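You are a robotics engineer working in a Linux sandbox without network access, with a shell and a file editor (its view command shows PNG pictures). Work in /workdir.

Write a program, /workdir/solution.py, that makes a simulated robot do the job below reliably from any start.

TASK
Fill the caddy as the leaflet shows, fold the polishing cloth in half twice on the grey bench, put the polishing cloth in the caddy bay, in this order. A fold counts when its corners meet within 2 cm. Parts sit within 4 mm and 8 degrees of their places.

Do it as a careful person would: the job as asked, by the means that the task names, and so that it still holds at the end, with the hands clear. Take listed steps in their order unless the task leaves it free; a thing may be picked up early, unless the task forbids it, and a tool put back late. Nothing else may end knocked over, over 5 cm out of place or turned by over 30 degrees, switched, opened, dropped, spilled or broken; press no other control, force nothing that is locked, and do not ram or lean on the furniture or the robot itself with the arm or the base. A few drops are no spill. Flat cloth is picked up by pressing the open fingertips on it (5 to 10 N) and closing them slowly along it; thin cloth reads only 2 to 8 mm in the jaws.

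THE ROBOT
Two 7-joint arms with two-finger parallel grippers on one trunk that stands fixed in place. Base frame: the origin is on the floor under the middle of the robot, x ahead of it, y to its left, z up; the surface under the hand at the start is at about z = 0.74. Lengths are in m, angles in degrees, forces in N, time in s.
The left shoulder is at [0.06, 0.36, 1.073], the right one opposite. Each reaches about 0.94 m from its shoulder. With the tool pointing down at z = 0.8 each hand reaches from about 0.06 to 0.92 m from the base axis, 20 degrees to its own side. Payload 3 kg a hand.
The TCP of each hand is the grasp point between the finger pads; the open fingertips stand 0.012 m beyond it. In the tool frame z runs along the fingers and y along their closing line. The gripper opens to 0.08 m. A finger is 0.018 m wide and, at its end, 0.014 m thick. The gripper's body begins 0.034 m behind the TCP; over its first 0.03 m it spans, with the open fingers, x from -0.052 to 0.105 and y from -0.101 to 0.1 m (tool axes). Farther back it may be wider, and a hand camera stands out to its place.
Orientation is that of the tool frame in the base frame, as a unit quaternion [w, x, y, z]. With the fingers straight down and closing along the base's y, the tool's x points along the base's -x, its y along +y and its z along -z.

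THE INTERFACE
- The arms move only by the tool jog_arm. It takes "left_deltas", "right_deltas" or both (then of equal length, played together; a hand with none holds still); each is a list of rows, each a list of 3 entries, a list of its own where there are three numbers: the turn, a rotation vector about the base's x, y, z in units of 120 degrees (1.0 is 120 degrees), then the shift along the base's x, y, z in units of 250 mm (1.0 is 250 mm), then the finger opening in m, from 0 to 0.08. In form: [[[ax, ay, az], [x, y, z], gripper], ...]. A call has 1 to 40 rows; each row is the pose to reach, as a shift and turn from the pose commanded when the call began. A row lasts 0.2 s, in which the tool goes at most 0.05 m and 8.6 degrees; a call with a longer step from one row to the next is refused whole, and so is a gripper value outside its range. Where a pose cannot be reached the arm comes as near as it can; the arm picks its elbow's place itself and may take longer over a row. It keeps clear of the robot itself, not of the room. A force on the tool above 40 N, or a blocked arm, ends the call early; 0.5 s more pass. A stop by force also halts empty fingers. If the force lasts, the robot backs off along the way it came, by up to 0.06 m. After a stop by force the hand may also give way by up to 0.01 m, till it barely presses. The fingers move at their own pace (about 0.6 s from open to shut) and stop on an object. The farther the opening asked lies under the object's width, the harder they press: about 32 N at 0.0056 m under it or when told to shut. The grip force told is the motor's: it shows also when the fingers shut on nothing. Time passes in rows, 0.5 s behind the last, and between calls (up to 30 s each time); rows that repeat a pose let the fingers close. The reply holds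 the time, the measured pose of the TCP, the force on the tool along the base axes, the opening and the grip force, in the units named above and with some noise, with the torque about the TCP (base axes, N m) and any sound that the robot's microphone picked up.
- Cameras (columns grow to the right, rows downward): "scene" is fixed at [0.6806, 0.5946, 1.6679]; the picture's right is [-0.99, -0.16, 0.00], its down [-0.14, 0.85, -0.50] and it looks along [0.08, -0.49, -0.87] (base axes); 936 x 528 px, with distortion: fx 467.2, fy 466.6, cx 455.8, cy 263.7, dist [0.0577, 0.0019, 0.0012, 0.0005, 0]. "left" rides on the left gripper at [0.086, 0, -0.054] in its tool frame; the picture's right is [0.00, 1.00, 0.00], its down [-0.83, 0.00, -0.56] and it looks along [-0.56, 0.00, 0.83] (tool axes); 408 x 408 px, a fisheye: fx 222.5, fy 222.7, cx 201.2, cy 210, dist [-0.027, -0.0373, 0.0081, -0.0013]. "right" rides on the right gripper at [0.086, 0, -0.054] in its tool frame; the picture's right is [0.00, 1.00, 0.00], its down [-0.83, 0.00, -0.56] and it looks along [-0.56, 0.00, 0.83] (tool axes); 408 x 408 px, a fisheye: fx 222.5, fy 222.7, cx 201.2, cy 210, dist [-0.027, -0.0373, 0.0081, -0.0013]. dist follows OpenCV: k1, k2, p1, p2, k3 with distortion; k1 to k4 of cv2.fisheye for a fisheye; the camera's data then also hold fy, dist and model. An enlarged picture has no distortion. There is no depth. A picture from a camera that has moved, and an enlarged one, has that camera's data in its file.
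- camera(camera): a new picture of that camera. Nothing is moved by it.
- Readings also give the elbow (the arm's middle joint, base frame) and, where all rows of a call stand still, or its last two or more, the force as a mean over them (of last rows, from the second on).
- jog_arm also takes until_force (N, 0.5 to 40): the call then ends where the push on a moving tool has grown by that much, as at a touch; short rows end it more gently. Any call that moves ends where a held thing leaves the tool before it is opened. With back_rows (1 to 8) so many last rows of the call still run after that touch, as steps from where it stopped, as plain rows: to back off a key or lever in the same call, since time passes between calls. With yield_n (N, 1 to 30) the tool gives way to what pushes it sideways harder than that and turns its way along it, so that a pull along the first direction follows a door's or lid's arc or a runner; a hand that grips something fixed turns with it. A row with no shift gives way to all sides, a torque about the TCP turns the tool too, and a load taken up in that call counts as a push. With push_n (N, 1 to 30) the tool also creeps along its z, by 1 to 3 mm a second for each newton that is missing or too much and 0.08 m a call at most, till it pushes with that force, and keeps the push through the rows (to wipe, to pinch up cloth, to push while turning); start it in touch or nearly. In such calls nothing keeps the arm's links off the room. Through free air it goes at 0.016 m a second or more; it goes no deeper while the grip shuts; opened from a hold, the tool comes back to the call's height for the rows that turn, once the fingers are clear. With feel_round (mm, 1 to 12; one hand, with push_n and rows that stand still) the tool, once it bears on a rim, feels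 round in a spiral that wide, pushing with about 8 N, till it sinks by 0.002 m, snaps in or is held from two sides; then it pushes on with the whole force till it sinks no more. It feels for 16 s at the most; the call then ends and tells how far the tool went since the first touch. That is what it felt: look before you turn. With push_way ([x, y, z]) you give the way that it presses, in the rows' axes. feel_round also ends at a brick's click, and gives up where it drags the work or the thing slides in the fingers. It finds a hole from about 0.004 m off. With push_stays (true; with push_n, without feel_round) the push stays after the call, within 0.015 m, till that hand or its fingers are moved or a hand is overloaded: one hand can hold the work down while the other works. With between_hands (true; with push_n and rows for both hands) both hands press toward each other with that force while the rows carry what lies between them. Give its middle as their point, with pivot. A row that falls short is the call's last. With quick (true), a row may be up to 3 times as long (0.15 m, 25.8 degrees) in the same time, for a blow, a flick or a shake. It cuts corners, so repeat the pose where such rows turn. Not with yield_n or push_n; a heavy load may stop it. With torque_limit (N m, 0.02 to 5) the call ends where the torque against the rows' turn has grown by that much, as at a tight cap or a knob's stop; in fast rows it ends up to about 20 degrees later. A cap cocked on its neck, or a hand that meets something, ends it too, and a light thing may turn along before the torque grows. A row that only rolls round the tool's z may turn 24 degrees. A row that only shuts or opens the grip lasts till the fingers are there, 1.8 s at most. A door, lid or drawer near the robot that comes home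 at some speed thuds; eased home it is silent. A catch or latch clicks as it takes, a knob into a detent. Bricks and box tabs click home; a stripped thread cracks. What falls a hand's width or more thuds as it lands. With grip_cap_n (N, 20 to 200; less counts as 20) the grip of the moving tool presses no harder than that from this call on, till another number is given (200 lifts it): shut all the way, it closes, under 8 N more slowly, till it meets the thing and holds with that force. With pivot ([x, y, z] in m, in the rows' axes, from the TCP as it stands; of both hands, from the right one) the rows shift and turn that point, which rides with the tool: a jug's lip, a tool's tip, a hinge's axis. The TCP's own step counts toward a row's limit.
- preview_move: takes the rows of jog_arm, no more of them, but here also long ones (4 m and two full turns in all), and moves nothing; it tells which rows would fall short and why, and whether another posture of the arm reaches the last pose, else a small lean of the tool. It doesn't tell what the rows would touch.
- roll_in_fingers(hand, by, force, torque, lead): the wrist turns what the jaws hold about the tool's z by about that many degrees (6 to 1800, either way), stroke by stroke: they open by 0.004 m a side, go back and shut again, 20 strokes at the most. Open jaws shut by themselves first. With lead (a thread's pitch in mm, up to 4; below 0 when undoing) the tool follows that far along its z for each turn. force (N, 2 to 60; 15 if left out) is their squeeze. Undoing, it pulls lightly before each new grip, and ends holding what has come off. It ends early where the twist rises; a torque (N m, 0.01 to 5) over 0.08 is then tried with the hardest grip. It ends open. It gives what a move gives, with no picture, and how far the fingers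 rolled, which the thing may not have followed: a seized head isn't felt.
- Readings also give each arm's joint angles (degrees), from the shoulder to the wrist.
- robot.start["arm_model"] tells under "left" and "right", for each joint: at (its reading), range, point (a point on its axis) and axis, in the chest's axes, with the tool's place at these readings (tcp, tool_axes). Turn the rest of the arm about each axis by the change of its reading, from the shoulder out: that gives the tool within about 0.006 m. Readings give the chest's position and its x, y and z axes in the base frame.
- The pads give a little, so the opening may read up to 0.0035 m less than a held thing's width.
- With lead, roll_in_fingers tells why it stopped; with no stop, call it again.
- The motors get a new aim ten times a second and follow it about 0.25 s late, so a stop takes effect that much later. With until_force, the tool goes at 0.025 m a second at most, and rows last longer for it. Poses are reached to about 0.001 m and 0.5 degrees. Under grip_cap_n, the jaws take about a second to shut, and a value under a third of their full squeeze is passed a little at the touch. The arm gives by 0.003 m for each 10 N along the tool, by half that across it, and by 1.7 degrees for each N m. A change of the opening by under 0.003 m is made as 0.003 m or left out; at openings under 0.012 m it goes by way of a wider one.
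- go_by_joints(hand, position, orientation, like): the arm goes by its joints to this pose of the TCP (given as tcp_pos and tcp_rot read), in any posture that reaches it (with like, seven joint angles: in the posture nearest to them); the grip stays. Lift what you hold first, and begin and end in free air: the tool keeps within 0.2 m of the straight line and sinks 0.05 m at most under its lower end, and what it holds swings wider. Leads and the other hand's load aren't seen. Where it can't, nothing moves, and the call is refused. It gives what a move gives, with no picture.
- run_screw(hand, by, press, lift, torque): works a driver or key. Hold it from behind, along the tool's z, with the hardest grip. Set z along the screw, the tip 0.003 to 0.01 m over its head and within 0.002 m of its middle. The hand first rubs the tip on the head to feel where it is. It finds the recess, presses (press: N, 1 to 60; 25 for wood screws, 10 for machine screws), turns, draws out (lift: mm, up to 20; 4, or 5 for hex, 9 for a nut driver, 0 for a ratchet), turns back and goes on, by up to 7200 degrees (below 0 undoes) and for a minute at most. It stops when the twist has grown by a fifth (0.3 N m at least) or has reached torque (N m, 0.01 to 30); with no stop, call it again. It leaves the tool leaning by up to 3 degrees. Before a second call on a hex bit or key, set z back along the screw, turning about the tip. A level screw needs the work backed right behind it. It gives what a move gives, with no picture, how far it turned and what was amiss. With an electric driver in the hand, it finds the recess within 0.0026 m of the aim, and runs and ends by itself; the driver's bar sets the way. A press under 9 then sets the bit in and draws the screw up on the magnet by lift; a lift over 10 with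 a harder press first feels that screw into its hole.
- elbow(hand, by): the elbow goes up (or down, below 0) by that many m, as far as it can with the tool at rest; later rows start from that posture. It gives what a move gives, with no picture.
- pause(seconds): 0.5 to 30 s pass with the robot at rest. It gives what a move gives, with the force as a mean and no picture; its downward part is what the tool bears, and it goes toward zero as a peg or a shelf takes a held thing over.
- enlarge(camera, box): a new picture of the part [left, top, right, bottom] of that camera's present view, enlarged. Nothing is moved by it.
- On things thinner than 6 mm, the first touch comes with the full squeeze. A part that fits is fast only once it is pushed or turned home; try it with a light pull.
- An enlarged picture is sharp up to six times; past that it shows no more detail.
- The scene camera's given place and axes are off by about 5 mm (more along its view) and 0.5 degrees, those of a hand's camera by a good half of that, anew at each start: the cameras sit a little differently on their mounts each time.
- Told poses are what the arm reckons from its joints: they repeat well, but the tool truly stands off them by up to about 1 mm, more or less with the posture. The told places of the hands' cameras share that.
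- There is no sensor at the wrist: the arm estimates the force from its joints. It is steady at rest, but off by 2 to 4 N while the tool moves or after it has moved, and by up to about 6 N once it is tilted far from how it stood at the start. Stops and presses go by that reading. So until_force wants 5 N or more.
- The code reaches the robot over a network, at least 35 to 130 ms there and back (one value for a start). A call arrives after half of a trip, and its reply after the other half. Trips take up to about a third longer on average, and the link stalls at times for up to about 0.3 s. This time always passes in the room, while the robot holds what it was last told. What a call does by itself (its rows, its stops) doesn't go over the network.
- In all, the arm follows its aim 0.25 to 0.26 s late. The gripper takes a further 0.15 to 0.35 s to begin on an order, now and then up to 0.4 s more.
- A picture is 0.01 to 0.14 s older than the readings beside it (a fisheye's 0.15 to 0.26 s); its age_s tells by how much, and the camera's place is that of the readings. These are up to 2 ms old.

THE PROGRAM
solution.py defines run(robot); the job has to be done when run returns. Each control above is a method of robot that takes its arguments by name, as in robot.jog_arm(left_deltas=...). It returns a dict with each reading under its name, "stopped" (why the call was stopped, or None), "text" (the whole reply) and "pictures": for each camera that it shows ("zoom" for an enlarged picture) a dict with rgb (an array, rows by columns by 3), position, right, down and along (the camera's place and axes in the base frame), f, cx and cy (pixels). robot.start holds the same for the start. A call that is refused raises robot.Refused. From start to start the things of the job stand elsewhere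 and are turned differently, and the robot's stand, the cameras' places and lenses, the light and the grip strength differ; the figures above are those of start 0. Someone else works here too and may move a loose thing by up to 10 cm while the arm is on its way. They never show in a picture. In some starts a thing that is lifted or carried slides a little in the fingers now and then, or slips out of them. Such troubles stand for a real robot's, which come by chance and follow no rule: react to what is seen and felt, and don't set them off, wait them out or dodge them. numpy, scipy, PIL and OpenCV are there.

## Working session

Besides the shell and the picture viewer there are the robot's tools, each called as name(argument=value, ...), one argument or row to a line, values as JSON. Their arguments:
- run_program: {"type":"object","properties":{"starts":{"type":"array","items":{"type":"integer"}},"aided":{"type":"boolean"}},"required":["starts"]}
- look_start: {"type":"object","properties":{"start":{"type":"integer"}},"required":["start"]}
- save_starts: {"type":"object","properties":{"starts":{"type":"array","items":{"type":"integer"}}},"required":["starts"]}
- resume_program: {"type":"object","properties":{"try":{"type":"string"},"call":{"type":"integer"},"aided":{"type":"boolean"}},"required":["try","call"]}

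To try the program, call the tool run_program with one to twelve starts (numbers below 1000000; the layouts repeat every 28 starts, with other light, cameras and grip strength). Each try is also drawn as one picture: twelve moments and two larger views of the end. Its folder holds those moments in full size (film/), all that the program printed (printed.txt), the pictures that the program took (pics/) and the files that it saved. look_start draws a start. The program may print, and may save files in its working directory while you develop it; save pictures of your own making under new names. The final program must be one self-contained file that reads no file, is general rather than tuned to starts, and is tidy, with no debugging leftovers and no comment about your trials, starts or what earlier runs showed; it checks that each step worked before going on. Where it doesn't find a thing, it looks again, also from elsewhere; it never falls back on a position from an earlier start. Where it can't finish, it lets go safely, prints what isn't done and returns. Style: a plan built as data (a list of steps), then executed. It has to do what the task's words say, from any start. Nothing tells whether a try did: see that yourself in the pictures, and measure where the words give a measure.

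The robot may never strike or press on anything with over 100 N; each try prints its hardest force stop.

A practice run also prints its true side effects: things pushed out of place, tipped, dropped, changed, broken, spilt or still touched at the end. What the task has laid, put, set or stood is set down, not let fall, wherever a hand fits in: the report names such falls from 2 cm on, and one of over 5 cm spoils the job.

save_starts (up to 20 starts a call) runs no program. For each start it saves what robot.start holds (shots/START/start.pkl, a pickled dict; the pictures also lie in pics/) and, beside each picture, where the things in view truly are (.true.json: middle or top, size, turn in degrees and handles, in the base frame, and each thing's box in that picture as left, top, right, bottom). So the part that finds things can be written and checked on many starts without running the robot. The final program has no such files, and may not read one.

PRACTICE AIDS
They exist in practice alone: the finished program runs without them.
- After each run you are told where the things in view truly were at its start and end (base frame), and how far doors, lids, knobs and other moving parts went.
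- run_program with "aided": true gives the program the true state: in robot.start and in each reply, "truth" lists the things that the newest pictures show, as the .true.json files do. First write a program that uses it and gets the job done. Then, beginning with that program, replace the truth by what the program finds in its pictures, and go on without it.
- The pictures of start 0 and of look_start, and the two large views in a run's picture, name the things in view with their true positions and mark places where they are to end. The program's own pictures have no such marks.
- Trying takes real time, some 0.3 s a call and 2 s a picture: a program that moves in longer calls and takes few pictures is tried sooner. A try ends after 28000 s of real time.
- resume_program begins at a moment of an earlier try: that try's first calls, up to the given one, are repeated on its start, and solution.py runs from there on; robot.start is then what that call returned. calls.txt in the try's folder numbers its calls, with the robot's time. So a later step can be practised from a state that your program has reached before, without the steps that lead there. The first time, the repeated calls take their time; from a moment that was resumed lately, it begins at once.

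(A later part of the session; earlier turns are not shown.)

```bash
cd /workdir; sed -n 1230,1794p solution.py
```

```text
            return True
        if abs(depth) > 0.003:
            self.foot = self.foot + UP * depth @ rig.measured("left").axes
        rig.move({"left": rig.aim["left"].up(0.04)}, rest=2)
        return False
# ---------------------------------------------------------------- handling the cloth

# How far the once folded strip's end, and the twice folded packet's corner, hang over the front edge to be taken.
STRIP_OVERHANG = 0.021
CORNER_OVERHANG = 0.032
# On the strip's end each hand stands this far from the middle and leans away from the other by this angle.
HALF_SPAN = 0.052
SPLAY = 10
# The stations of a hand: place along its way, height and perhaps lean.
LAY_AWAY = ((0.02, 0.32), (0.17, 0.13), (0.285, 0.04), (0.32, 0.018))
LAY_TOWARD = ((0.36, 0.32), (0.2, 0.13), (0.07, 0.04), (0.03, 0.018))
FOLD_ARC = ((-0.238, 0.06, 35), (-0.178, 0.115, 15), (-0.128, 0.135, -5), (-0.078, 0.11, -25), (-0.028, 0.06, -35),
            (-0.001, 0.028, -25))
BAY_ARC = ((-0.085, 0.25, 0), (-0.092, 0.205, 0), (-0.058, 0.15, 15), (0.02, 0.075, 20), (0.075, 0.03, 20))


class Handler:
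    """The single moves with the cloth: looking, pinching, shoving, scooping and putting down."""

    def __init__(self, rig, bench):
        self.rig, self.bench = rig, bench
        self.last_seen = None
        self.doubted = None    # the cloth's middle when it last seemed to have moved

    @property
    def lane(self):
        """The y at which the cloth is worked on, with room for the left hand beside the caddy."""
        caddy = self.bench.caddy
        return min(-0.04, caddy.border()[:, 1].min() - 0.195, min(caddy.socket(part)[1] for part in PARTS) - 0.29)

    def look(self):
        """The whole cloth from above: where it was last, or wherever else it turns up."""
        bench = self.bench
        spots = [bench.point(depth, y)[:2] for y in (0, -0.22, 0.25) for depth in (0.2, 0.03)]
        for spot in ([] if self.last_seen is None else [self.last_seen]) + spots:
            for distance in (0.38, 0.4, 0.44):
                picture = bench.look_at("left" if spot[1] > 0.1 else "right", at(spot, BENCH), distance, 0, -10, 0.22)
                cloth = find_cloth(picture, spot, bench.front)
                if cloth is None:
                    break
                spot = self.last_seen = cloth.centre
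                if cloth.whole and spot[0] < bench.front - 0.04:
                    raise Unfinished("the cloth has fallen off the bench")
                if cloth.whole:
                    return cloth
        raise Setback("the cloth is not in sight")

    def workable(self, poses):
        """Whether the hands can work on the bench in these poses, clear of the caddy and its parts."""
        caddy = self.bench.caddy
        return all(reaches(hand, pose) and 0.02 < pose.p[0] - self.bench.front < 0.38 and pose.p[1] > -0.36
                   and caddy.outside(pose.p[:2]) > 0.04
                   and min(length(caddy.socket(part) - pose.p[:2]) for part in PARTS) > 0.15
                   for hand, pose in poses.items())

    @staticmethod
    def middle_line(cloth):
        """The poses that pinch up the flat cloth at the middle of its left and its right side."""
        tips = cloth.tips()
        ends = {"left": tips[[0, 3]].mean(0), "right": tips[[1, 2]].mean(0)}
        inward = {hand: unit(ends[other_hand(hand)] - ends[hand]) for hand in HANDS}
        return {hand: Pose(at(ends[hand] + 0.02 * inward[hand], TOUCH), angle_of(inward[hand]), grip=0.044)
                for hand in HANDS}

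    def hover(self, cloth, poses, span=0.09):
        """Brings the hands over their poses, and makes sure that the cloth is still there."""
        self.rig.go({hand: pose.up(0.08) for hand, pose in poses.items()})
        self.check_place(cloth, poses, span)

    def check_place(self, cloth, poses, span):
        """A tall heap looks different from near by; one that a second look found unmoved passes."""
        if self.doubted is not None and length(cloth.centre - self.doubted) < 0.004:
            return
        hand, pose = next(iter(poses.items()))
        if not lies_as_before(self.rig.look(hand), cloth, pose.p, span, self.bench.front):
            self.doubted = cloth.centre
            raise Setback("the cloth is no longer where it was")

    def holds(self, hand):
        return self.rig.aim[hand].grip == 0 and self.rig.width(hand) > 0.0007

    def check_hold(self, *hands):
        if not all(map(self.holds, hands)):
            raise Undone("the cloth is not in the fingers")

    def pinch(self, cloth, poses, span=0.09):
        """Presses the open fingertips on the cloth, closes them along it and lifts it a little."""
        rig, empty = self.rig, poses
        self.hover(cloth, poses, span)
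        for force in (7, 9, 10):
            descent = {hand: [rig.aim[hand].but(grip=pose.grip), pose.up(0.006)] for hand, pose in empty.items()}
            rig.move(descent, step=0.03)
            rig.press(empty, force, 7)
            for _ in range(3):
                shut = {hand: rig.aim[hand].but(grip=0) for hand in empty}
                if not rig.travel(shut, rest=1, push_n=force, grip_cap_n=60):
                    break
            rig.travel({hand: pose.but(grip=0).up(0.025) for hand, pose in empty.items()}, step=0.01, rest=2)
            empty = {hand: pose for hand, pose in poses.items() if not self.holds(hand)}
            if not empty:
                return
        rig.move({hand: pose.but(grip=0).up(0.006) for hand, pose in poses.items()}, step=0.01)
        self.release(poses, 0.03)
        raise Setback("the fingers come up without the cloth")

    def shove(self, hand, cloth, path):
        """Presses the open fingers on the cloth at the first pose, and slides it with them through the others."""
        rig = self.rig
        self.hover(cloth, {hand: path[0]}, 0.09 if cloth.area > 0.035 else 0.03)
        rig.move({hand: path[0].up(0.006)}, step=0.02)
        rig.press([hand], 7, 7)
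        rig.move({hand: [pose.level(rig.aim[hand].p[2]) for pose in path[1:]]}, step=0.02, turn=7, push_n=7)
        rig.move({hand: rig.aim[hand].up(0.06)}, rest=2)
        self.last_seen = cloth.centre + path[-1].p[:2] - path[0].p[:2]

    def pat(self, hand, cloth, pose, force):
        """Presses the cloth flat under the fingertips."""
        rig = self.rig
        self.hover(cloth, {hand: pose})
        rig.move({hand: pose}, step=0.02)
        rig.press([hand], force, 6)
        rig.move({hand: rig.aim[hand].up(0.06)}, step=0.02, rest=2)

    @staticmethod
    def facing_away(hand, p, lean, splay=0):
        """The shut hand with its camera on the outer side, leaning along x and splayed from the other hand."""
        return Pose.pitched(p, -90 * SIDE[hand], splay, 0).tipped((lean, 0))

    def scoop(self, cloth, places, splay=0):
        """Takes what hangs over the front edge by its two faces; places gives each hand's y."""
        rig, bench = self.rig, self.bench
        lean = np.interp(bench.front, [0.28, 0.33], [29, 35])
        poses = {hand: self.facing_away(hand, bench.point(-0.001, y, 0.007), lean, splay) for hand, y in places.items()}

        def stage(behind, opening, back=0.0):
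            return {hand: pose.shifted(-behind * pose.axes[:, 2] - [back, 0, 0]).but(grip=opening)
                    for hand, pose in poses.items()}

        start = stage(0.004, 0.056, 0.012)
        apart = {hand: pose.shifted([0.02, 0.07 * SIDE[hand], 0.13]) for hand, pose in start.items()}
        rig.go({hand: pose.shifted([0.05, 0, 0.02]).but(lean=(0, 0)) for hand, pose in apart.items()})
        for hand, pose in apart.items():
            rig.swing(hand, pose, flipped=True)
        rig.move({hand: pose.up(0.08) for hand, pose in start.items()}, rest=2)
        self.check_place(cloth, start, 0.09)
        rig.move(start, step=0.03)
        for behind, opening in ((0.004, 0.056), (0.004, 0.03), (0.012, 0.024)):
            rig.move(stage(behind, opening))
        rig.move(stage(0.012, 0), grip_cap_n=40)
        if not all(map(self.holds, places)):
            rig.move({hand: [rig.aim[hand].but(grip=0.056), stage(0.004, 0.056, 0.03)[hand]] for hand in places})
            rig.move({hand: [pose.up(0.03), pose.up(0.08)] for hand, pose in stage(0.02, 0.056, 0.03).items()})
            raise Setback("the fingers missed what hangs over the edge")

    def between(self, depth, height, span, lean=0.0):
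        """The poses in which the two hands hold the cloth square across the lane."""
        return {hand: over_bench(hand, Pose(self.bench.point(depth, self.lane + SIDE[hand] * span / 2, height),
                                            -90 * SIDE[hand], (lean, 0), 0)) for hand in HANDS}

    def carry(self, span, stations, step):
        """Carries the cloth in both hands through the stations: depth, height and perhaps lean."""
        poses = [self.between(depth, height, span, *lean) for depth, height, *lean in stations]
        self.rig.move({hand: [pair[hand] for pair in poses] for hand in HANDS}, step=step)
        self.check_hold(*HANDS)

    def release(self, hands, opening, away=(0, 0, 0.01)):
        """Opens the fingers, draws them out of the cloth and lifts them."""
        rig = self.rig
        rig.travel({hand: rig.aim[hand].but(grip=opening) for hand in hands})
        free = {hand: rig.aim[hand].shifted(away) for hand in hands}
        rig.move({hand: [pose, pose.up(0.04)] for hand, pose in free.items()}, step=0.01)

    def put_down(self):
        """Lays whatever the hands still hold on the bench, and takes them away."""
        rig, bench = self.rig, self.bench
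        holding = [hand for hand in HANDS if self.holds(hand)]
        for hand in HANDS:
            if hand not in holding:
                rig.travel({hand: rig.aim[hand].but(grip=0.04)})
                if len(holding) == 1:
                    rig.park(hand)
        if len(holding) == 2:
            self.carry(length(rig.aim["left"].p - rig.aim["right"].p), [(0.08, 0.25), (0.25, 0.025)], 0.03)
        elif holding:
            hand = holding[0]
            path = [Pose(bench.point(0.17, self.lane - 0.02 + SIDE[hand] * y, height), -90 * SIDE[hand], grip=0)
                    for y, height in ((-0.14, 0.42), (0.14, 0.14), (0.16, 0.03))]
            rig.move({hand: [over_bench(hand, pose) for pose in (rig.aim[hand].level(BENCH + 0.42), *path)]}, step=0.03)
        if holding:
            self.release(holding, 0.04)
            self.last_seen = bench.point(0.17, self.lane)[:2]


class Spreader:
    """Gets the cloth to lie flat and square in the lane, however it lies at first."""

    def __init__(self, handler):
        self.handler, self.rig, self.bench = handler, handler.rig, handler.bench
        self.tried = []         # the corners by which it has been lifted
        self.free_side = 180    # the way from the side that hung free when the cloth was last laid out

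    def spread(self):
        """Looks at the cloth and betters its lie, until it is fit to be folded."""
        handler = self.handler
        relaid = squared = 0
        for laid in range(16):
            cloth = handler.look()
            ready = (cloth.is_flat and max(corner.flaw for corner in cloth.quad()) < 1.65 + 0.1 * laid
                     and abs(cloth.facing(0)) < 20 and handler.workable(handler.middle_line(cloth)))
            if self.bench.caddy.outside(cloth.centre) < 0.04:
                self.fetch(cloth)
            elif ready and abs(cloth.skew) < 0.01 + 0.004 * squared:
                return
            elif ready:
                squared += 1
                self.square_up(cloth)
            elif relaid < 5 and any(self.relay(cloth, way) for way in (self.free_side, 180 - self.free_side)):
                relaid += 1
            else:
                relaid = 0
                self.peel(cloth)
        raise Setback("the cloth does not come to lie flat")

    def fetch(self, cloth):
        """Lifts the cloth off the caddy and lays it in the lane."""
        pose = Pose(at(cloth.centre, CADDY_FLOOR + 0.02), self.bench.caddy.yaw, grip=0.05)
        self.handler.pinch(cloth, {"left": within_reach("left", pose)}, 0.02)
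        self.handler.put_down()

    def draw_in(self, cloth):
        """Slides the cloth to where both hands reach all of it."""
        handler = self.handler
        heaped = cloth.area < 0.6 * CLOTH_SIDE ** 2
        shift = np.array([min(self.bench.front + 0.19, 0.64), handler.lane + 0.04 * heaped]) - cloth.centre
        shift[0] = max(shift[0], self.bench.front + 0.03 - cloth.outline[:, 0].min())
        spot = cloth.centre + unit(shift) * 0.35 * ((cloth.outline - cloth.centre) @ unit(shift)).max()
        hand = "left" if spot[1] > 0 else "right"
        yaw = azimuth(hand, spot) + (angle_of(shift) - azimuth(hand, spot) + 90) % 180 - 90
        pitch = least_pitch(hand, [at(spot, TOUCH), at(spot + shift, TOUCH)], yaw) or 0
        handler.shove(hand, cloth, [Pose.pitched(at(xy, TOUCH), yaw, pitch) for xy in (spot, spot + shift)])

    @staticmethod
    def edge_pinch(corner, index):
        """The pose that pinches up one edge right by the corner, with the camera on the corner's side."""
        along, inward = corner.edges[index], corner.edges[1 - index]
        return Pose(at(corner.tip + 0.02 * along + 0.014 * inward, TOUCH), angle_of(along), grip=0.04)

    def peel(self, cloth):
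        """Lifts one corner until the next one comes free, takes that too and lays the cloth out from the two."""
        handler, rig = self.handler, self.rig
        corner = min(cloth.corners() or cloth.quad(), key=lambda c: c.flaw - 6 * length(c.tip - cloth.centre)
                     + sum(length(c.tip - tip) < 0.02 for tip in self.tried))
        index = np.argmax(abs(corner.edges[:, 1]))
        first = "left" if corner.edges[index, 1] < 0 else "right"
        pose = self.edge_pinch(corner, index)
        if not all(handler.workable({first: pose.up(rise)}) for rise in (0, 0.14)):
            return self.draw_in(cloth)
        self.tried.append(corner.tip)
        handler.pinch(cloth, {first: pose}, 0.03)
        second = other_hand(first)
        for way, pull, height in ((0, 0.055, 0.14), (0, 0.085, 0.16), (-50, 0.14, 0.14), (50, 0.14, 0.14)):
            held = pose.but(p=at(pose.p[:2] + pull * heading(SIDE[first] * (90 + way)), BENCH + height), grip=0)
            held.p[0] = np.clip(held.p[0], self.bench.front + 0.08, self.bench.front + 0.33)
            rig.move({first: within_reach(first, held)}, step=0.025)
            handler.check_hold(first)
            if self.take_next_corner(second, held.p):
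                break
        else:
            return handler.put_down()
        self.lay_out(away=corner.edges[1 - index, 0] < 0)

    def take_next_corner(self, hand, held):
        """Looks for a corner at the end of an edge that runs to the held one, and pinches it."""
        handler, bench = self.handler, self.bench
        target = at(held[:2] + [-0.02, 0.22 * SIDE[hand]], BENCH)
< truncated lines 281-282 >
        for corner in cloth.corners() if cloth else []:
            leads = corner.chords @ unit(held[:2] - corner.tip)
            index = np.argmax(leads)
            pose = self.edge_pinch(corner, index)
            if (corner.flaw < 2.2 and 0.21 < length(held - at(corner.tip, BENCH)) < 0.3 and leads[index] > 0.78
                    and SIDE[hand] * (pose.p - held)[1] > 0.15 and handler.workable({hand: pose})):
                handler.pinch(cloth, {hand: pose}, 0.025)
                return True
        return False

    def lay_out(self, away):
        """Lifts the cloth by two corners, draws the edge between them straight and trails the cloth on to the bench."""
        handler, rig = self.handler, self.rig
        depth = np.mean([rig.aim[hand].p[0] for hand in HANDS]) - self.bench.front
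        handler.carry(0.22, [(depth, 0.2), (0.1, 0.33)], 0.025)
        rig.travel(handler.between(0.1, 0.33, 0.256), step=0.003, until_force=5)
        handler.carry(length(rig.aim["left"].p - rig.aim["right"].p) - 0.003, LAY_AWAY if away else LAY_TOWARD, 0.03)
        handler.release(HANDS, 0.036)
        handler.last_seen = self.bench.point(0.19, handler.lane)[:2]
        self.free_side = 0 if away else 180

    def relay(self, cloth, way):
        """Lays the cloth out anew from its near corners (way 0) or its far ones (180); false if they are not fit."""
        corners = dict(zip(HANDS, sorted(cloth.quad(way)[:2], key=lambda corner: -corner.tip[1])))
        across = corners["left"].tip - corners["right"].tip
        if (cloth.area < 0.6 * CLOTH_SIDE ** 2 or not 0.255 < length(across) < 0.315
                or max(corner.flaw for corner in corners.values()) > 2.4):
            return False
        inward = heading(angle_of(across) - 90 + way)
        poses = {hand: self.edge_pinch(replace(corner, edges=np.array([-SIDE[hand] * unit(across), inward])), 0)
                 for hand, corner in corners.items()}
        if self.handler.workable(poses):
            self.handler.pinch(cloth, poses, 0.04)
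            self.lay_out(away=way == 180)
        else:
            self.draw_in(cloth)
        return True

    def square_up(self, cloth):
        """Strokes the two blunt corners of the skewed cloth apart."""
        rig = self.rig
        tips = cloth.tips()[[3, 1] if cloth.skew > 0 else [0, 2]]
        ways = {hand: SIDE[hand] * unit(tips[0] - tips[1]) for hand in HANDS}
        poses = {hand: over_bench(hand, Pose(at(tip - 0.06 * ways[hand], TOUCH + 0.004), -45 * SIDE[hand], grip=0.002))
                 for hand, tip in zip(HANDS, tips)}
        self.handler.hover(cloth, poses)
        rig.move(poses, step=0.03)
        rig.press(HANDS, 5, 5)
        stroke = 0.002 + 0.38 * abs(cloth.skew)
        rig.move({hand: rig.aim[hand].shifted(at(stroke * ways[hand], 0)) for hand in HANDS}, step=0.005, push_n=5)
        rig.move({hand: rig.aim[hand].up(0.06) for hand in HANDS}, rest=2)


class Folder:
    """Folds the flat cloth in half twice and lays it in the bay."""

    def __init__(self, handler):
        self.handler, self.rig, self.bench = handler, handler.rig, handler.bench
        self.way = 0.0                        # the heading of the side that is to be taken next
        self.size = np.full(2, CLOTH_SIDE)    # along that heading and across it

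    def look_at_fold(self):
        """The folded cloth, which must still have its size."""
        cloth = self.handler.look()
        self.way = cloth.facing(self.way)
        hangs = cloth.outline[:, 0].min() < self.bench.front
        if abs(cloth.sides(self.way) - self.size[[1, 0, 1, 0]]).max() > (0.03 if hangs else 0.016):
            raise Undone("the folded cloth's corners do not meet")
        return cloth

    def note_fold(self, way, size):
        """Checks that the new fold gave the cloth this size, and notes the size as it is seen."""
        self.way, self.size = way, np.array(size) + 0.005
        self.size = self.look_at_fold().sides(self.way).reshape(2, 2).mean(0)[::-1]

    def fold_once(self):
        """Lifts the cloth by its middle line and draws it back on to the bench over the front edge."""
        handler = self.handler
        cloth = handler.look()
        poses = handler.middle_line(cloth)
        if not cloth.is_flat or not handler.workable(poses):
            raise Undone("the cloth does not lie flat within reach")
        handler.pinch(cloth, poses)
        span = length(poses["left"].p - poses["right"].p)
        end = next((depth for depth in np.arange(0.197, 0.155, -0.01)
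                    if all(pose.lean[0] < -20 for pose in handler.between(depth, 0.032, span, -25).values())), 0.157)
        handler.carry(span, [(cloth.centre[0] - self.bench.front, 0.16), (-0.023, 0.16), (-0.023, 0.045)], 0.03)
        handler.carry(span, [(0.007, 0.03), (0.077, 0.025), (end - 0.03, 0.025), (end, 0.032, -25)], 0.02)
        handler.release(HANDS, 0.012, (0.025, 0, 0.008))
        handler.last_seen = self.bench.point(end - 0.065, handler.lane)[:2]
        self.note_fold(270, (CLOTH_SIDE, CLOTH_SIDE / 2))

    def hang_over(self, by_corner, y):
        """Turns and slides the cloth till the side to be taken, or its left corner, hangs over the front edge.

        Gives the cloth as it then lies, and the middle of the opposite side or the opposite corner.
        """
        slant, overhang, yaw = (45, CORNER_OVERHANG, 180) if by_corner else (0, STRIP_OVERHANG, 90)
        extent = length(self.size) if by_corner else self.size[0]
        for _ in range(5):
            cloth = self.look_at_fold()
            tips = cloth.tips(self.way)
            back = tips[1] if by_corner else tips[:2].mean(0)
            turn, hangs = 180 - slant - self.way, extent - (back[0] - self.bench.front)
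            if abs(turn) < 3 and abs(hangs - overhang) < 0.005 and abs(back[1] - y) < 0.03:
                return cloth, back
            end = Pose(at(self.bench.point(extent / 2 - overhang, y), TOUCH), yaw)
            start = Pose(at(back + heading(self.way + slant) * extent / 2, TOUCH), yaw - turn)
            turned = [end.shifted([0.05, 0, 0])] if abs(turn) > 20 else []
            self.handler.shove("right", cloth, [start, *turned, end])
            self.way = 180.0 - slant
        raise Setback("the cloth does not come to hang over the edge")

    def fold_again(self):
        """Takes one end of the strip in both hands and lays it on the other."""
        handler, rig, bench = self.handler, self.rig, self.bench
        cloth, far = self.hang_over(False, min(0, handler.lane + 0.07))
        margin = self.size[0] - (far[0] - bench.front)
        y = far[1] + np.tan(np.radians(self.way)) * (bench.front - far[0])
        handler.scoop(cloth, {hand: y + SIDE[hand] * HALF_SPAN for hand in HANDS}, SPLAY)

        def arc(hand, end):
            side = SIDE[hand] * (HALF_SPAN + 0.002)
            return [handler.facing_away(hand, at(end + [x, side], BENCH + height), lean, SPLAY)
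                    for x, height, lean in FOLD_ARC]

        def in_reach(end):
            return all(reaches(hand, pose) for hand in HANDS for pose in arc(hand, end))

        drag = next((shift for shift in np.arange(0, 0.1, 0.01) if in_reach(far - [shift + 0.015, 0])), 0.1)
        far = far - [drag, 0]
        rising = {hand: [rig.aim[hand].shifted([-drag, 0, 0.005]), *arc(hand, far - [margin, 0])[:3]] for hand in HANDS}
        rig.move(rising, step=0.02, rest=2)
        handler.check_hold(*HANDS)
        corners = {hand: self.far_corner(hand, far + [0, SIDE[hand] * self.size[1] / 2]) for hand in HANDS}
        far = np.mean(list(corners.values()), 0)
        ends = {hand: far + [0.7 * (corner - far)[0] - margin, 0] for hand, corner in corners.items()}
        sinking = {hand: [within_reach(hand, pose) for pose in arc(hand, ends[hand])[3:]] for hand in HANDS}
        rig.move(sinking, step=0.018)
        handler.check_hold(*HANDS)
        handler.release(HANDS, 0.016, (0.015, 0, 0.02))
        handler.last_seen = far - [0.07, 0]
        self.note_fold(0, (CLOTH_SIDE / 2, CLOTH_SIDE / 2))

    def far_corner(self, hand, guess):
        """The corner of the strip's far end on this hand's side, seen while the hands hold up the other end."""
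        strip = find_cloth(self.rig.look(hand, ring(at(guess, BENCH), 0.07)), guess, self.bench.front)
        tip = strip.corner(np.argmax(strip.outline @ heading(45 * SIDE[hand]))).tip if strip else None
        if tip is None or length(tip - guess) > 0.035:
            raise Undone("the strip's far end is not where it should be")
        return tip

    def crease(self):
        """Presses the second fold flat, so that it does not spring open."""
        cloth = self.look_at_fold()
        spine = cloth.tips(self.way)[:2].mean(0) + 0.012 * heading(self.way)
        self.handler.pat("right", cloth, Pose(at(spine, TOUCH + 0.006), self.way), 10)

    @staticmethod
    def way_into(caddy):
        """The poses that trail the hanging packet along a diagonal of the bay, away from the sockets."""
        options = []
        for way in caddy.yaw - np.array([45, 135]):
            trail, yaw = heading(way), wrist_yaw("left", caddy.bay, way + 90)
            path = [Pose(at(caddy.bay + trail * along, BENCH + height), yaw, -trail * lean, 0)
                    for along, height, lean in BAY_ARC]
            leaning = [within_reach("left", pose) for pose in path]
            if all(reaches("left", pose) for pose in leaning):
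                options.append((leaning[-1].turn_to(path[-1]) + abs(yaw + 60) / 100, leaning))
        if not options:
            raise Unfinished("the bay is out of reach")
        return min(options, key=lambda option: option[0])[1]

    def stow(self):
        """Takes the packet by the corner in which all the cloth's corners lie, and lays it in the bay."""
        handler, rig, bench = self.handler, self.rig, self.bench
        cloth, back = self.hang_over(True, min(-0.02, handler.lane + 0.05))
        y = back[1] + np.tan(np.radians(self.way) + np.arctan2(*self.size[::-1])) * (bench.front - back[0])
        bench.find_caddy()
        handler.scoop(cloth, {"left": y})
        rig.move({"left": [handler.facing_away("left", bench.point(depth, y, height), lean)
                           for depth, height, lean in ((0.02, 0.1, 25), (0.09, 0.21, 0), (0.09, 0.33, 0))]}, step=0.025)
        for _ in range(3):
            path = self.way_into(bench.caddy)
            rig.move({"left": within_reach("left", path[0].level(BENCH + 0.33))}, step=0.025, turn=6, rest=4)
            caddy = find_caddy(rig.look("left"), bench.front, bench.caddy)
            if caddy and length(caddy.border() - bench.caddy.border()).max() < 0.01:
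                break
            bench.find_caddy()
        rig.move({"left": path}, step=0.018)
        handler.check_hold("left")
        handler.release(["left"], 0.02, at(0.01 * heading(path[-1].yaw - 90), 0.025))
        handler.last_seen, self.way = bench.caddy.bay, path[-1].yaw + 45

    def settle(self):
        """Makes sure that the packet lies within the bay's walls, and slides it there if it does not."""
        for _ in range(3):
            caddy = self.bench.find_caddy()
            cloth = self.look_at_fold()
            if caddy.outside(cloth.centre) > 0:
                raise Undone("the cloth is not in the caddy")
            if caddy.outside_bay(cloth.outline).max() < 0.004:
                return
            yaw = wrist_yaw("left", caddy.bay, caddy.yaw + 90)
            path = [Pose(at(xy, TOUCH + 0.006), turn, grip=0.06)
                    for xy, turn in ((cloth.centre, cloth.facing(yaw)), (caddy.bay, yaw))]
            self.handler.shove("left", cloth, [within_reach("left", pose) for pose in path])
        raise Setback("the cloth does not come to lie within the bay")

    def smooth(self):
        """Presses the corner flat by which the packet was carried."""
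        cloth = self.look_at_fold()
        outward = self.way - 135
        spot = cloth.tips(self.way)[1] - 0.026 * heading(outward)
        pose = Pose(at(spot, TOUCH + 0.012), wrist_yaw("left", spot, outward + 90), grip=0.002)
        self.handler.pat("left", cloth, within_reach("left", pose), 7)
        self.settle()
# ---------------------------------------------------------------- the plan

ATTEMPTS = 10       # at each step
FRESH_STARTS = 3    # with the cloth


@dataclass(frozen=True)
class Step:
    """One step of the plan."""
    task: str
    act: Callable            # does the step, and checks that it worked
    let_go: Callable         # frees the hands safely after a setback
    restart: bool = False    # whether the work goes on from here when a later step finds the cloth undone


def make_plan(rig):
    bench = Bench(rig)
    filler, handler = Filler(rig, bench), Handler(rig, bench)
    spreader, folder = Spreader(handler), Folder(handler)
    return [
        Step("measure the bench's edge and the hand cameras", bench.measure, partial(rig.park, *HANDS)),
        *(Step(f"stand the {part.name} in its socket", partial(filler.seat, part), partial(filler.put_down, part))
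          for part in PARTS),
        Step("spread the cloth out", spreader.spread, handler.put_down, restart=True),
        Step("fold the cloth in half", folder.fold_once, handler.put_down),
        Step("fold the cloth in half again", folder.fold_again, handler.put_down),
        Step("press the fold flat", folder.crease, handler.put_down),
        Step("lay the cloth in the bay", folder.stow, handler.put_down),
        Step("see that the cloth lies within the bay", folder.settle, handler.put_down),
        Step("press its corners flat", folder.smooth, handler.put_down),
    ]


def execute(plan, refused):
    """Works through the plan; gives the steps that are not done."""
    index, setbacks, fresh_starts = 0, Counter(), 0
    while index < len(plan):
        step = plan[index]
        try:
            step.act()
            print("Done:", step.task)
            index += 1
        except (Setback, Unfinished, refused) as trouble:
            print(f"Trouble ({step.task}): {trouble}")
            for _ in range(ATTEMPTS):
                with suppress(Setback, refused):
                    step.let_go()
                    break
            setbacks[index] += 1
            if isinstance(trouble, Undone) and not step.restart:
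                index = next(i for i, earlier in enumerate(plan) if earlier.restart)
                setbacks, fresh_starts = Counter(), fresh_starts + 1
            if isinstance(trouble, Unfinished) or setbacks[index] >= ATTEMPTS or fresh_starts > FRESH_STARTS:
                break
    return plan[index:]


def run(robot):
    rig = Rig(robot)
    left_over = execute(make_plan(rig), robot.Refused)
    with suppress(Setback, robot.Refused):
        rig.park(*(hand for hand in HANDS if rig.aim[hand].grip > 0))
    for step in left_over:
        print("Not done:", step.task)
    if not left_over:
        print("The job is done.")
```

```bash
cd /workdir; ls runs/064_start1007 runs/064_start1007/film; ls runs/064_start1007/pics | wc -l; head -c 1500 runs/064_start1007/calls.txt
```

```text
runs/064_start1007:
calls.txt
film
film.png
pics
printed.txt
solution.py

runs/064_start1007/film:
00_0s.png
01_106s.png
02_211s.png
03_510s.png
04_868s.png
05_1321s.png
06_1808s.png
07_2465s.png
08_3030s.png
09_3728s.png
10_4355s.png
11_5245s.png
866
1 1.8 s jog_arm
2 4.1 s jog_arm
3 4.2 s camera
4 6.0 s jog_arm
5 6.0 s camera
6 8.2 s jog_arm
7 8.2 s camera
8 10.4 s jog_arm
9 13.1 s jog_arm
10 13.2 s camera
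11 15.1 s jog_arm
12 15.2 s camera
13 16.9 s jog_arm
14 19.3 s jog_arm
15 19.3 s camera
16 22.1 s jog_arm
17 24.3 s jog_arm
18 26.6 s jog_arm
19 29.4 s jog_arm
20 29.4 s camera
21 31.6 s jog_arm
22 31.6 s camera
23 33.8 s jog_arm
24 36.5 s jog_arm
25 36.6 s camera
26 38.5 s jog_arm
27 38.6 s camera
28 40.3 s jog_arm
29 42.7 s jog_arm
30 42.7 s camera
31 45.2 s go_by_joints
32 47.4 s jog_arm
33 49.5 s jog_arm
34 51.9 s jog_arm
35 53.6 s jog_arm
36 53.6 s camera
37 57.7 s jog_arm
38 57.8 s camera
39 61.6 s go_by_joints
40 64.5 s jog_arm
41 64.6 s camera
42 65.4 s jog_arm
43 68.1 s jog_arm
44 69.7 s jog_arm
45 70.8 s jog_arm
46 72.2 s jog_arm
47 73.7 s jog_arm
48 73.8 s camera
49 77.3 s jog_arm
50 77.4 s camera
51 80.2 s jog_arm
52 80.2 s camera
53 82.4 s jog_arm
54 82.4 s camera
55 86.1 s jog_arm
56 86.2 s camera
57 87.0 s jog_arm
58 89.7 s jog_arm
59 91.4 s jog_arm
60 92.5 s jog_arm
61 95.5 s jog_arm
62 97.3 s jog_arm
63 98.5 s jog_arm
64 99.4 s jog_arm
65 102.1 s jog_arm
66 105.7 s jog_arm
67 105.7 s camera
68 108.9 s jog_arm
69 111.3 s jog_arm
70 111.3 s camera
71 116.0 s jog_arm
72 116.0 s camera
73 117.0 s jog_arm
74 119.8 s jog_arm
75 121.1 s jog_arm
76 122.3 s jog_arm
77 126.2 s jog_arm
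78 126.3 s enlarge
79 127.8 s jog_arm
80 128.9 s jog_arm
81 130.1 s jog_arm
82 132.7 s jog_arm
83 133.8 s jog_arm
84 134.8 s jog_
```

View /workdir/runs/064_start1007/film.png

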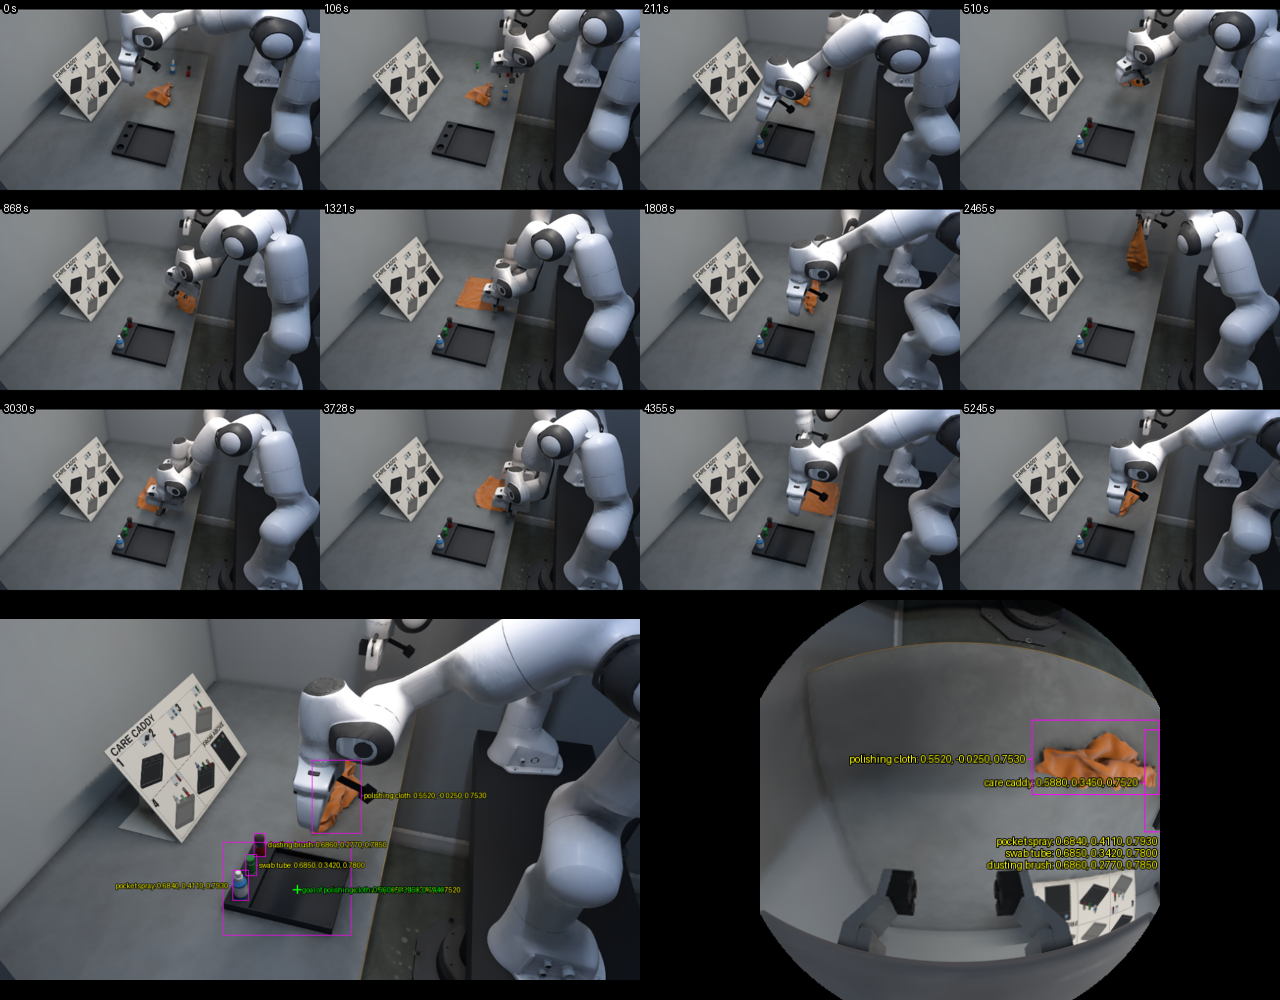

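```bash
cd /workdir; cp solution.py solution_064.py; cp -r src src_064; sed -n 150,330p runs/064_start1007/calls.txt | tr '\n' ';'; echo; ls runs/064_start1007/pics | sed -n 1,200p | grep png | tr '\n' ' '; ls -la --time-style=full-iso runs/064_start10*/printed.txt
```

```text
150 237.3 s camera;151 242.1 s jog_arm;152 242.2 s camera;153 243.0 s jog_arm;154 245.5 s jog_arm;155 246.7 s jog_arm;156 248.0 s jog_arm;157 251.3 s jog_arm;158 251.4 s enlarge;159 252.9 s jog_arm;160 254.0 s jog_arm;161 255.2 s jog_arm;162 257.7 s jog_arm;163 259.3 s jog_arm;164 260.2 s jog_arm;165 262.8 s jog_arm;166 262.8 s camera;167 266.3 s jog_arm;168 266.4 s camera;169 268.2 s jog_arm;170 271.1 s jog_arm;171 271.2 s enlarge;172 274.5 s jog_arm;173 276.4 s jog_arm;174 279.2 s jog_arm;175 279.2 s camera;176 280.6 s jog_arm;177 282.5 s jog_arm;178 284.1 s jog_arm;179 285.6 s jog_arm;180 287.2 s jog_arm;181 289.3 s jog_arm;182 289.4 s enlarge;183 292.3 s jog_arm;184 292.3 s camera;185 293.7 s jog_arm;186 295.6 s jog_arm;187 297.0 s jog_arm;188 298.5 s jog_arm;189 302.3 s jog_arm;190 304.3 s jog_arm;191 308.6 s jog_arm;192 309.8 s jog_arm;193 311.7 s jog_arm;194 312.7 s jog_arm;195 314.4 s jog_arm;196 316.4 s jog_arm;197 317.3 s jog_arm;198 319.3 s jog_arm;199 321.8 s jog_arm;200 321.9 s enlarge;201 325.7 s jog_arm;202 325.7 s camera;203 326.9 s jog_arm;204 329.1 s jog_arm;205 330.0 s jog_arm;206 331.4 s jog_arm;207 332.3 s jog_arm;208 334.9 s jog_arm;209 335.8 s jog_arm;210 338.4 s jog_arm;211 338.4 s enlarge;212 340.5 s jog_arm;213 340.6 s enlarge;214 343.2 s jog_arm;215 346.0 s jog_arm;216 346.0 s camera;217 347.4 s jog_arm;218 349.4 s jog_arm;219 352.8 s jog_arm;220 354.3 s jog_arm;221 358.5 s jog_arm;222 362.1 s jog_arm;223 363.0 s jog_arm;224 365.1 s jog_arm;225 366.1 s jog_arm;226 368.2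 s jog_arm;227 370.6 s jog_arm;228 371.5 s jog_arm;229 373.5 s jog_arm;230 376.0 s jog_arm;231 376.1 s enlarge;232 378.0 s jog_arm;233 378.1 s enlarge;234 380.9 s jog_arm;235 383.0 s jog_arm;236 385.1 s go_by_joints;237 388.1 s jog_arm;238 388.1 s camera;239 389.6 s jog_arm;240 391.5 s jog_arm;241 395.2 s jog_arm;242 396.6 s jog_arm;243 397.5 s jog_arm;244 399.5 s jog_arm;245 402.0 s jog_arm;246 402.1 s enlarge;247 404.6 s jog_arm;248 407.2 s jog_arm;249 411.0 s go_by_joints;250 414.9 s go_by_joints;251 416.4 s jog_arm;252 416.5 s camera;253 417.7 s jog_arm;254 418.4 s jog_arm;255 419.6 s jog_arm;256 420.8 s jog_arm;257 422.0 s jog_arm;258 426.5 s jog_arm;259 426.5 s enlarge;260 427.1 s enlarge;261 430.4 s jog_arm;262 435.9 s jog_arm;263 438.1 s jog_arm;264 439.1 s jog_arm;265 440.5 s go_by_joints;266 442.7 s jog_arm;267 445.0 s jog_arm;268 446.0 s jog_arm;269 447.6 s go_by_joints;270 449.5 s jog_arm;271 452.1 s jog_arm;272 452.1 s enlarge;273 453.9 s jog_arm;274 455.0 s jog_arm;275 456.4 s jog_arm;276 456.4 s enlarge;277 459.0 s jog_arm;278 461.6 s jog_arm;279 461.6 s camera;280 463.0 s jog_arm;281 464.9 s jog_arm;282 466.3 s jog_arm;283 467.8 s jog_arm;284 469.4 s jog_arm;285 471.7 s jog_arm;286 471.8 s enlarge;287 473.3 s jog_arm;288 474.7 s jog_arm;289 474.7 s enlarge;290 476.9 s jog_arm;291 478.6 s jog_arm;292 478.7 s enlarge;293 481.7 s jog_arm;294 484.0 s jog_arm;295 484.1 s enlarge;296 486.1 s jog_arm;297 488.3 s jog_arm;298 496.2 s jog_arm;299 497.6 s jog_arm;300 499.5 s jog_arm;301 500.5 s jog_arm;302 502.4 s jog_arm;303 505.0 s jog_arm;304 505.0 s enlarge;305 508.0 s jog_arm;306 510.0 s jog_arm;307 512.7 s jog_arm;308 512.8 s camera;309 514.3 s jog_arm;310 516.2 s jog_arm;311 517.8 s jog_arm;312 519.3 s jog_arm;313 520.9 s jog_arm;314 522.4 s jog_arm;315 522.5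 s enlarge;316 524.0 s jog_arm;317 525.4 s jog_arm;318 525.4 s enlarge;319 527.5 s jog_arm;320 529.3 s jog_arm;321 529.3 s enlarge;322 531.7 s jog_arm;323 533.6 s jog_arm;324 533.7 s enlarge;325 535.6 s jog_arm;326 536.9 s jog_arm;327 540.7 s jog_arm;328 541.8 s jog_arm;329 546.6 s jog_arm;330 551.0 s go_by_joints;
000_left.png 000_right.png 000_scene.png 003_right.png 006_right.png 008_right.png 012_right.png 014_right.png 018_right.png 024_left.png 026_left.png 030_left.png 032_left.png 036_left.png 044_left.png 046_right.png 050_right.png 059_left.png 061_left.png 064_left.png 066_right.png 069_right.png 083_left.png 087_left.png 089_left.png 097_zoom.png 1000_right.png 1017_zoom.png 1022_left.png 1029_zoom.png 1032_zoom.png 1035_zoom.png 1038_zoom.png 1051_zoom.png 1053_right.png 1061_zoom.png 1064_zoom.png 1067_zoom.png 1069_left.png 106_left.png 1086_zoom.png 1089_left.png 108_left.png 1105_zoom.png 1107_right.png 1115_zoom.png 1118_left.png 111_right.png 1134_zoom.png 1136_right.png 113_right.png 1143_zoom.png 1146_left.png 1162_zoom.png 1165_right.png 1173_zoom.png 1176_zoom.png 1179_zoom.png 1182_zoom.png 1185_left.png 1201_zoom.png 1204_right.png 1211_zoom.png 1214_zoom.png 1217_zoom.png 1220_zoom.png 1229_zoom.png 1234_left.png 1241_zoom.png 1244_zoom.png 1247_zoom.png 1250_zoom.png 1253_right.png 1271_zoom.png 1274_left.png 127_left.png 1283_zoom.png 1302_zoom.png 1305_left.png 131_left.png 1321_zoom.png 1324_left.png 133_left.png 1340_zoom.png 1343_left.png 1360_zoom.png 1363_left.png 1379_zoom.png 1382_right.png 1389_zoom.png 1392_zoom.png 1395_zoom.png 1398_zoom.png 1408_zoom.png 1412_left.png 1419_zoom.png 141_zoom.png 1422_zoom.png 1425_zoom.png 1428_zoom.png -rw-r--r-- 1 agent agent  418 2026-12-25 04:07:01.567830565 +0000 runs/064_start1000/printed.txt
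-rw-r--r-- 1 agent agent  418 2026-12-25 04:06:41.331831474 +0000 runs/064_start1001/printed.txt
-rw-r--r-- 1 agent agent  418 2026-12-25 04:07:19.019829781 +0000 runs/064_start1002/printed.txt
-rw-r--r-- 1 agent agent  418 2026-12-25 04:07:41.399828776 +0000 runs/064_start1003/printed.txt
-rw-r--r-- 1 agent agent  418 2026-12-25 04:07:34.283829096 +0000 runs/064_start1004/printed.txt
-rw-r--r-- 1 agent agent  779 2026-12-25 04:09:20.815824312 +0000 runs/064_start1005/printed.txt
-rw-r--r-- 1 agent agent  570 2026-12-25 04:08:07.651827597 +0000 runs/064_start1006/printed.txt
-rw-r--r-- 1 agent agent 1396 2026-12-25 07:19:38.451311558 +0000 runs/064_start1007/printed.txt
-rw-r--r-- 1 agent agent  418 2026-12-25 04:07:16.295829904 +0000 runs/064_start1008/printed.txt
-rw-r--r-- 1 agent agent  418 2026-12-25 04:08:14.339827297 +0000 runs/064_start1009/printed.txt
-rw-r--r-- 1 agent agent  418 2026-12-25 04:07:09.303830218 +0000 runs/064_start1010/printed.txt
-rw-r--r-- 1 agent agent  418 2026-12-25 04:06:58.335830710 +0000 runs/064_start1011/printed.txt
```

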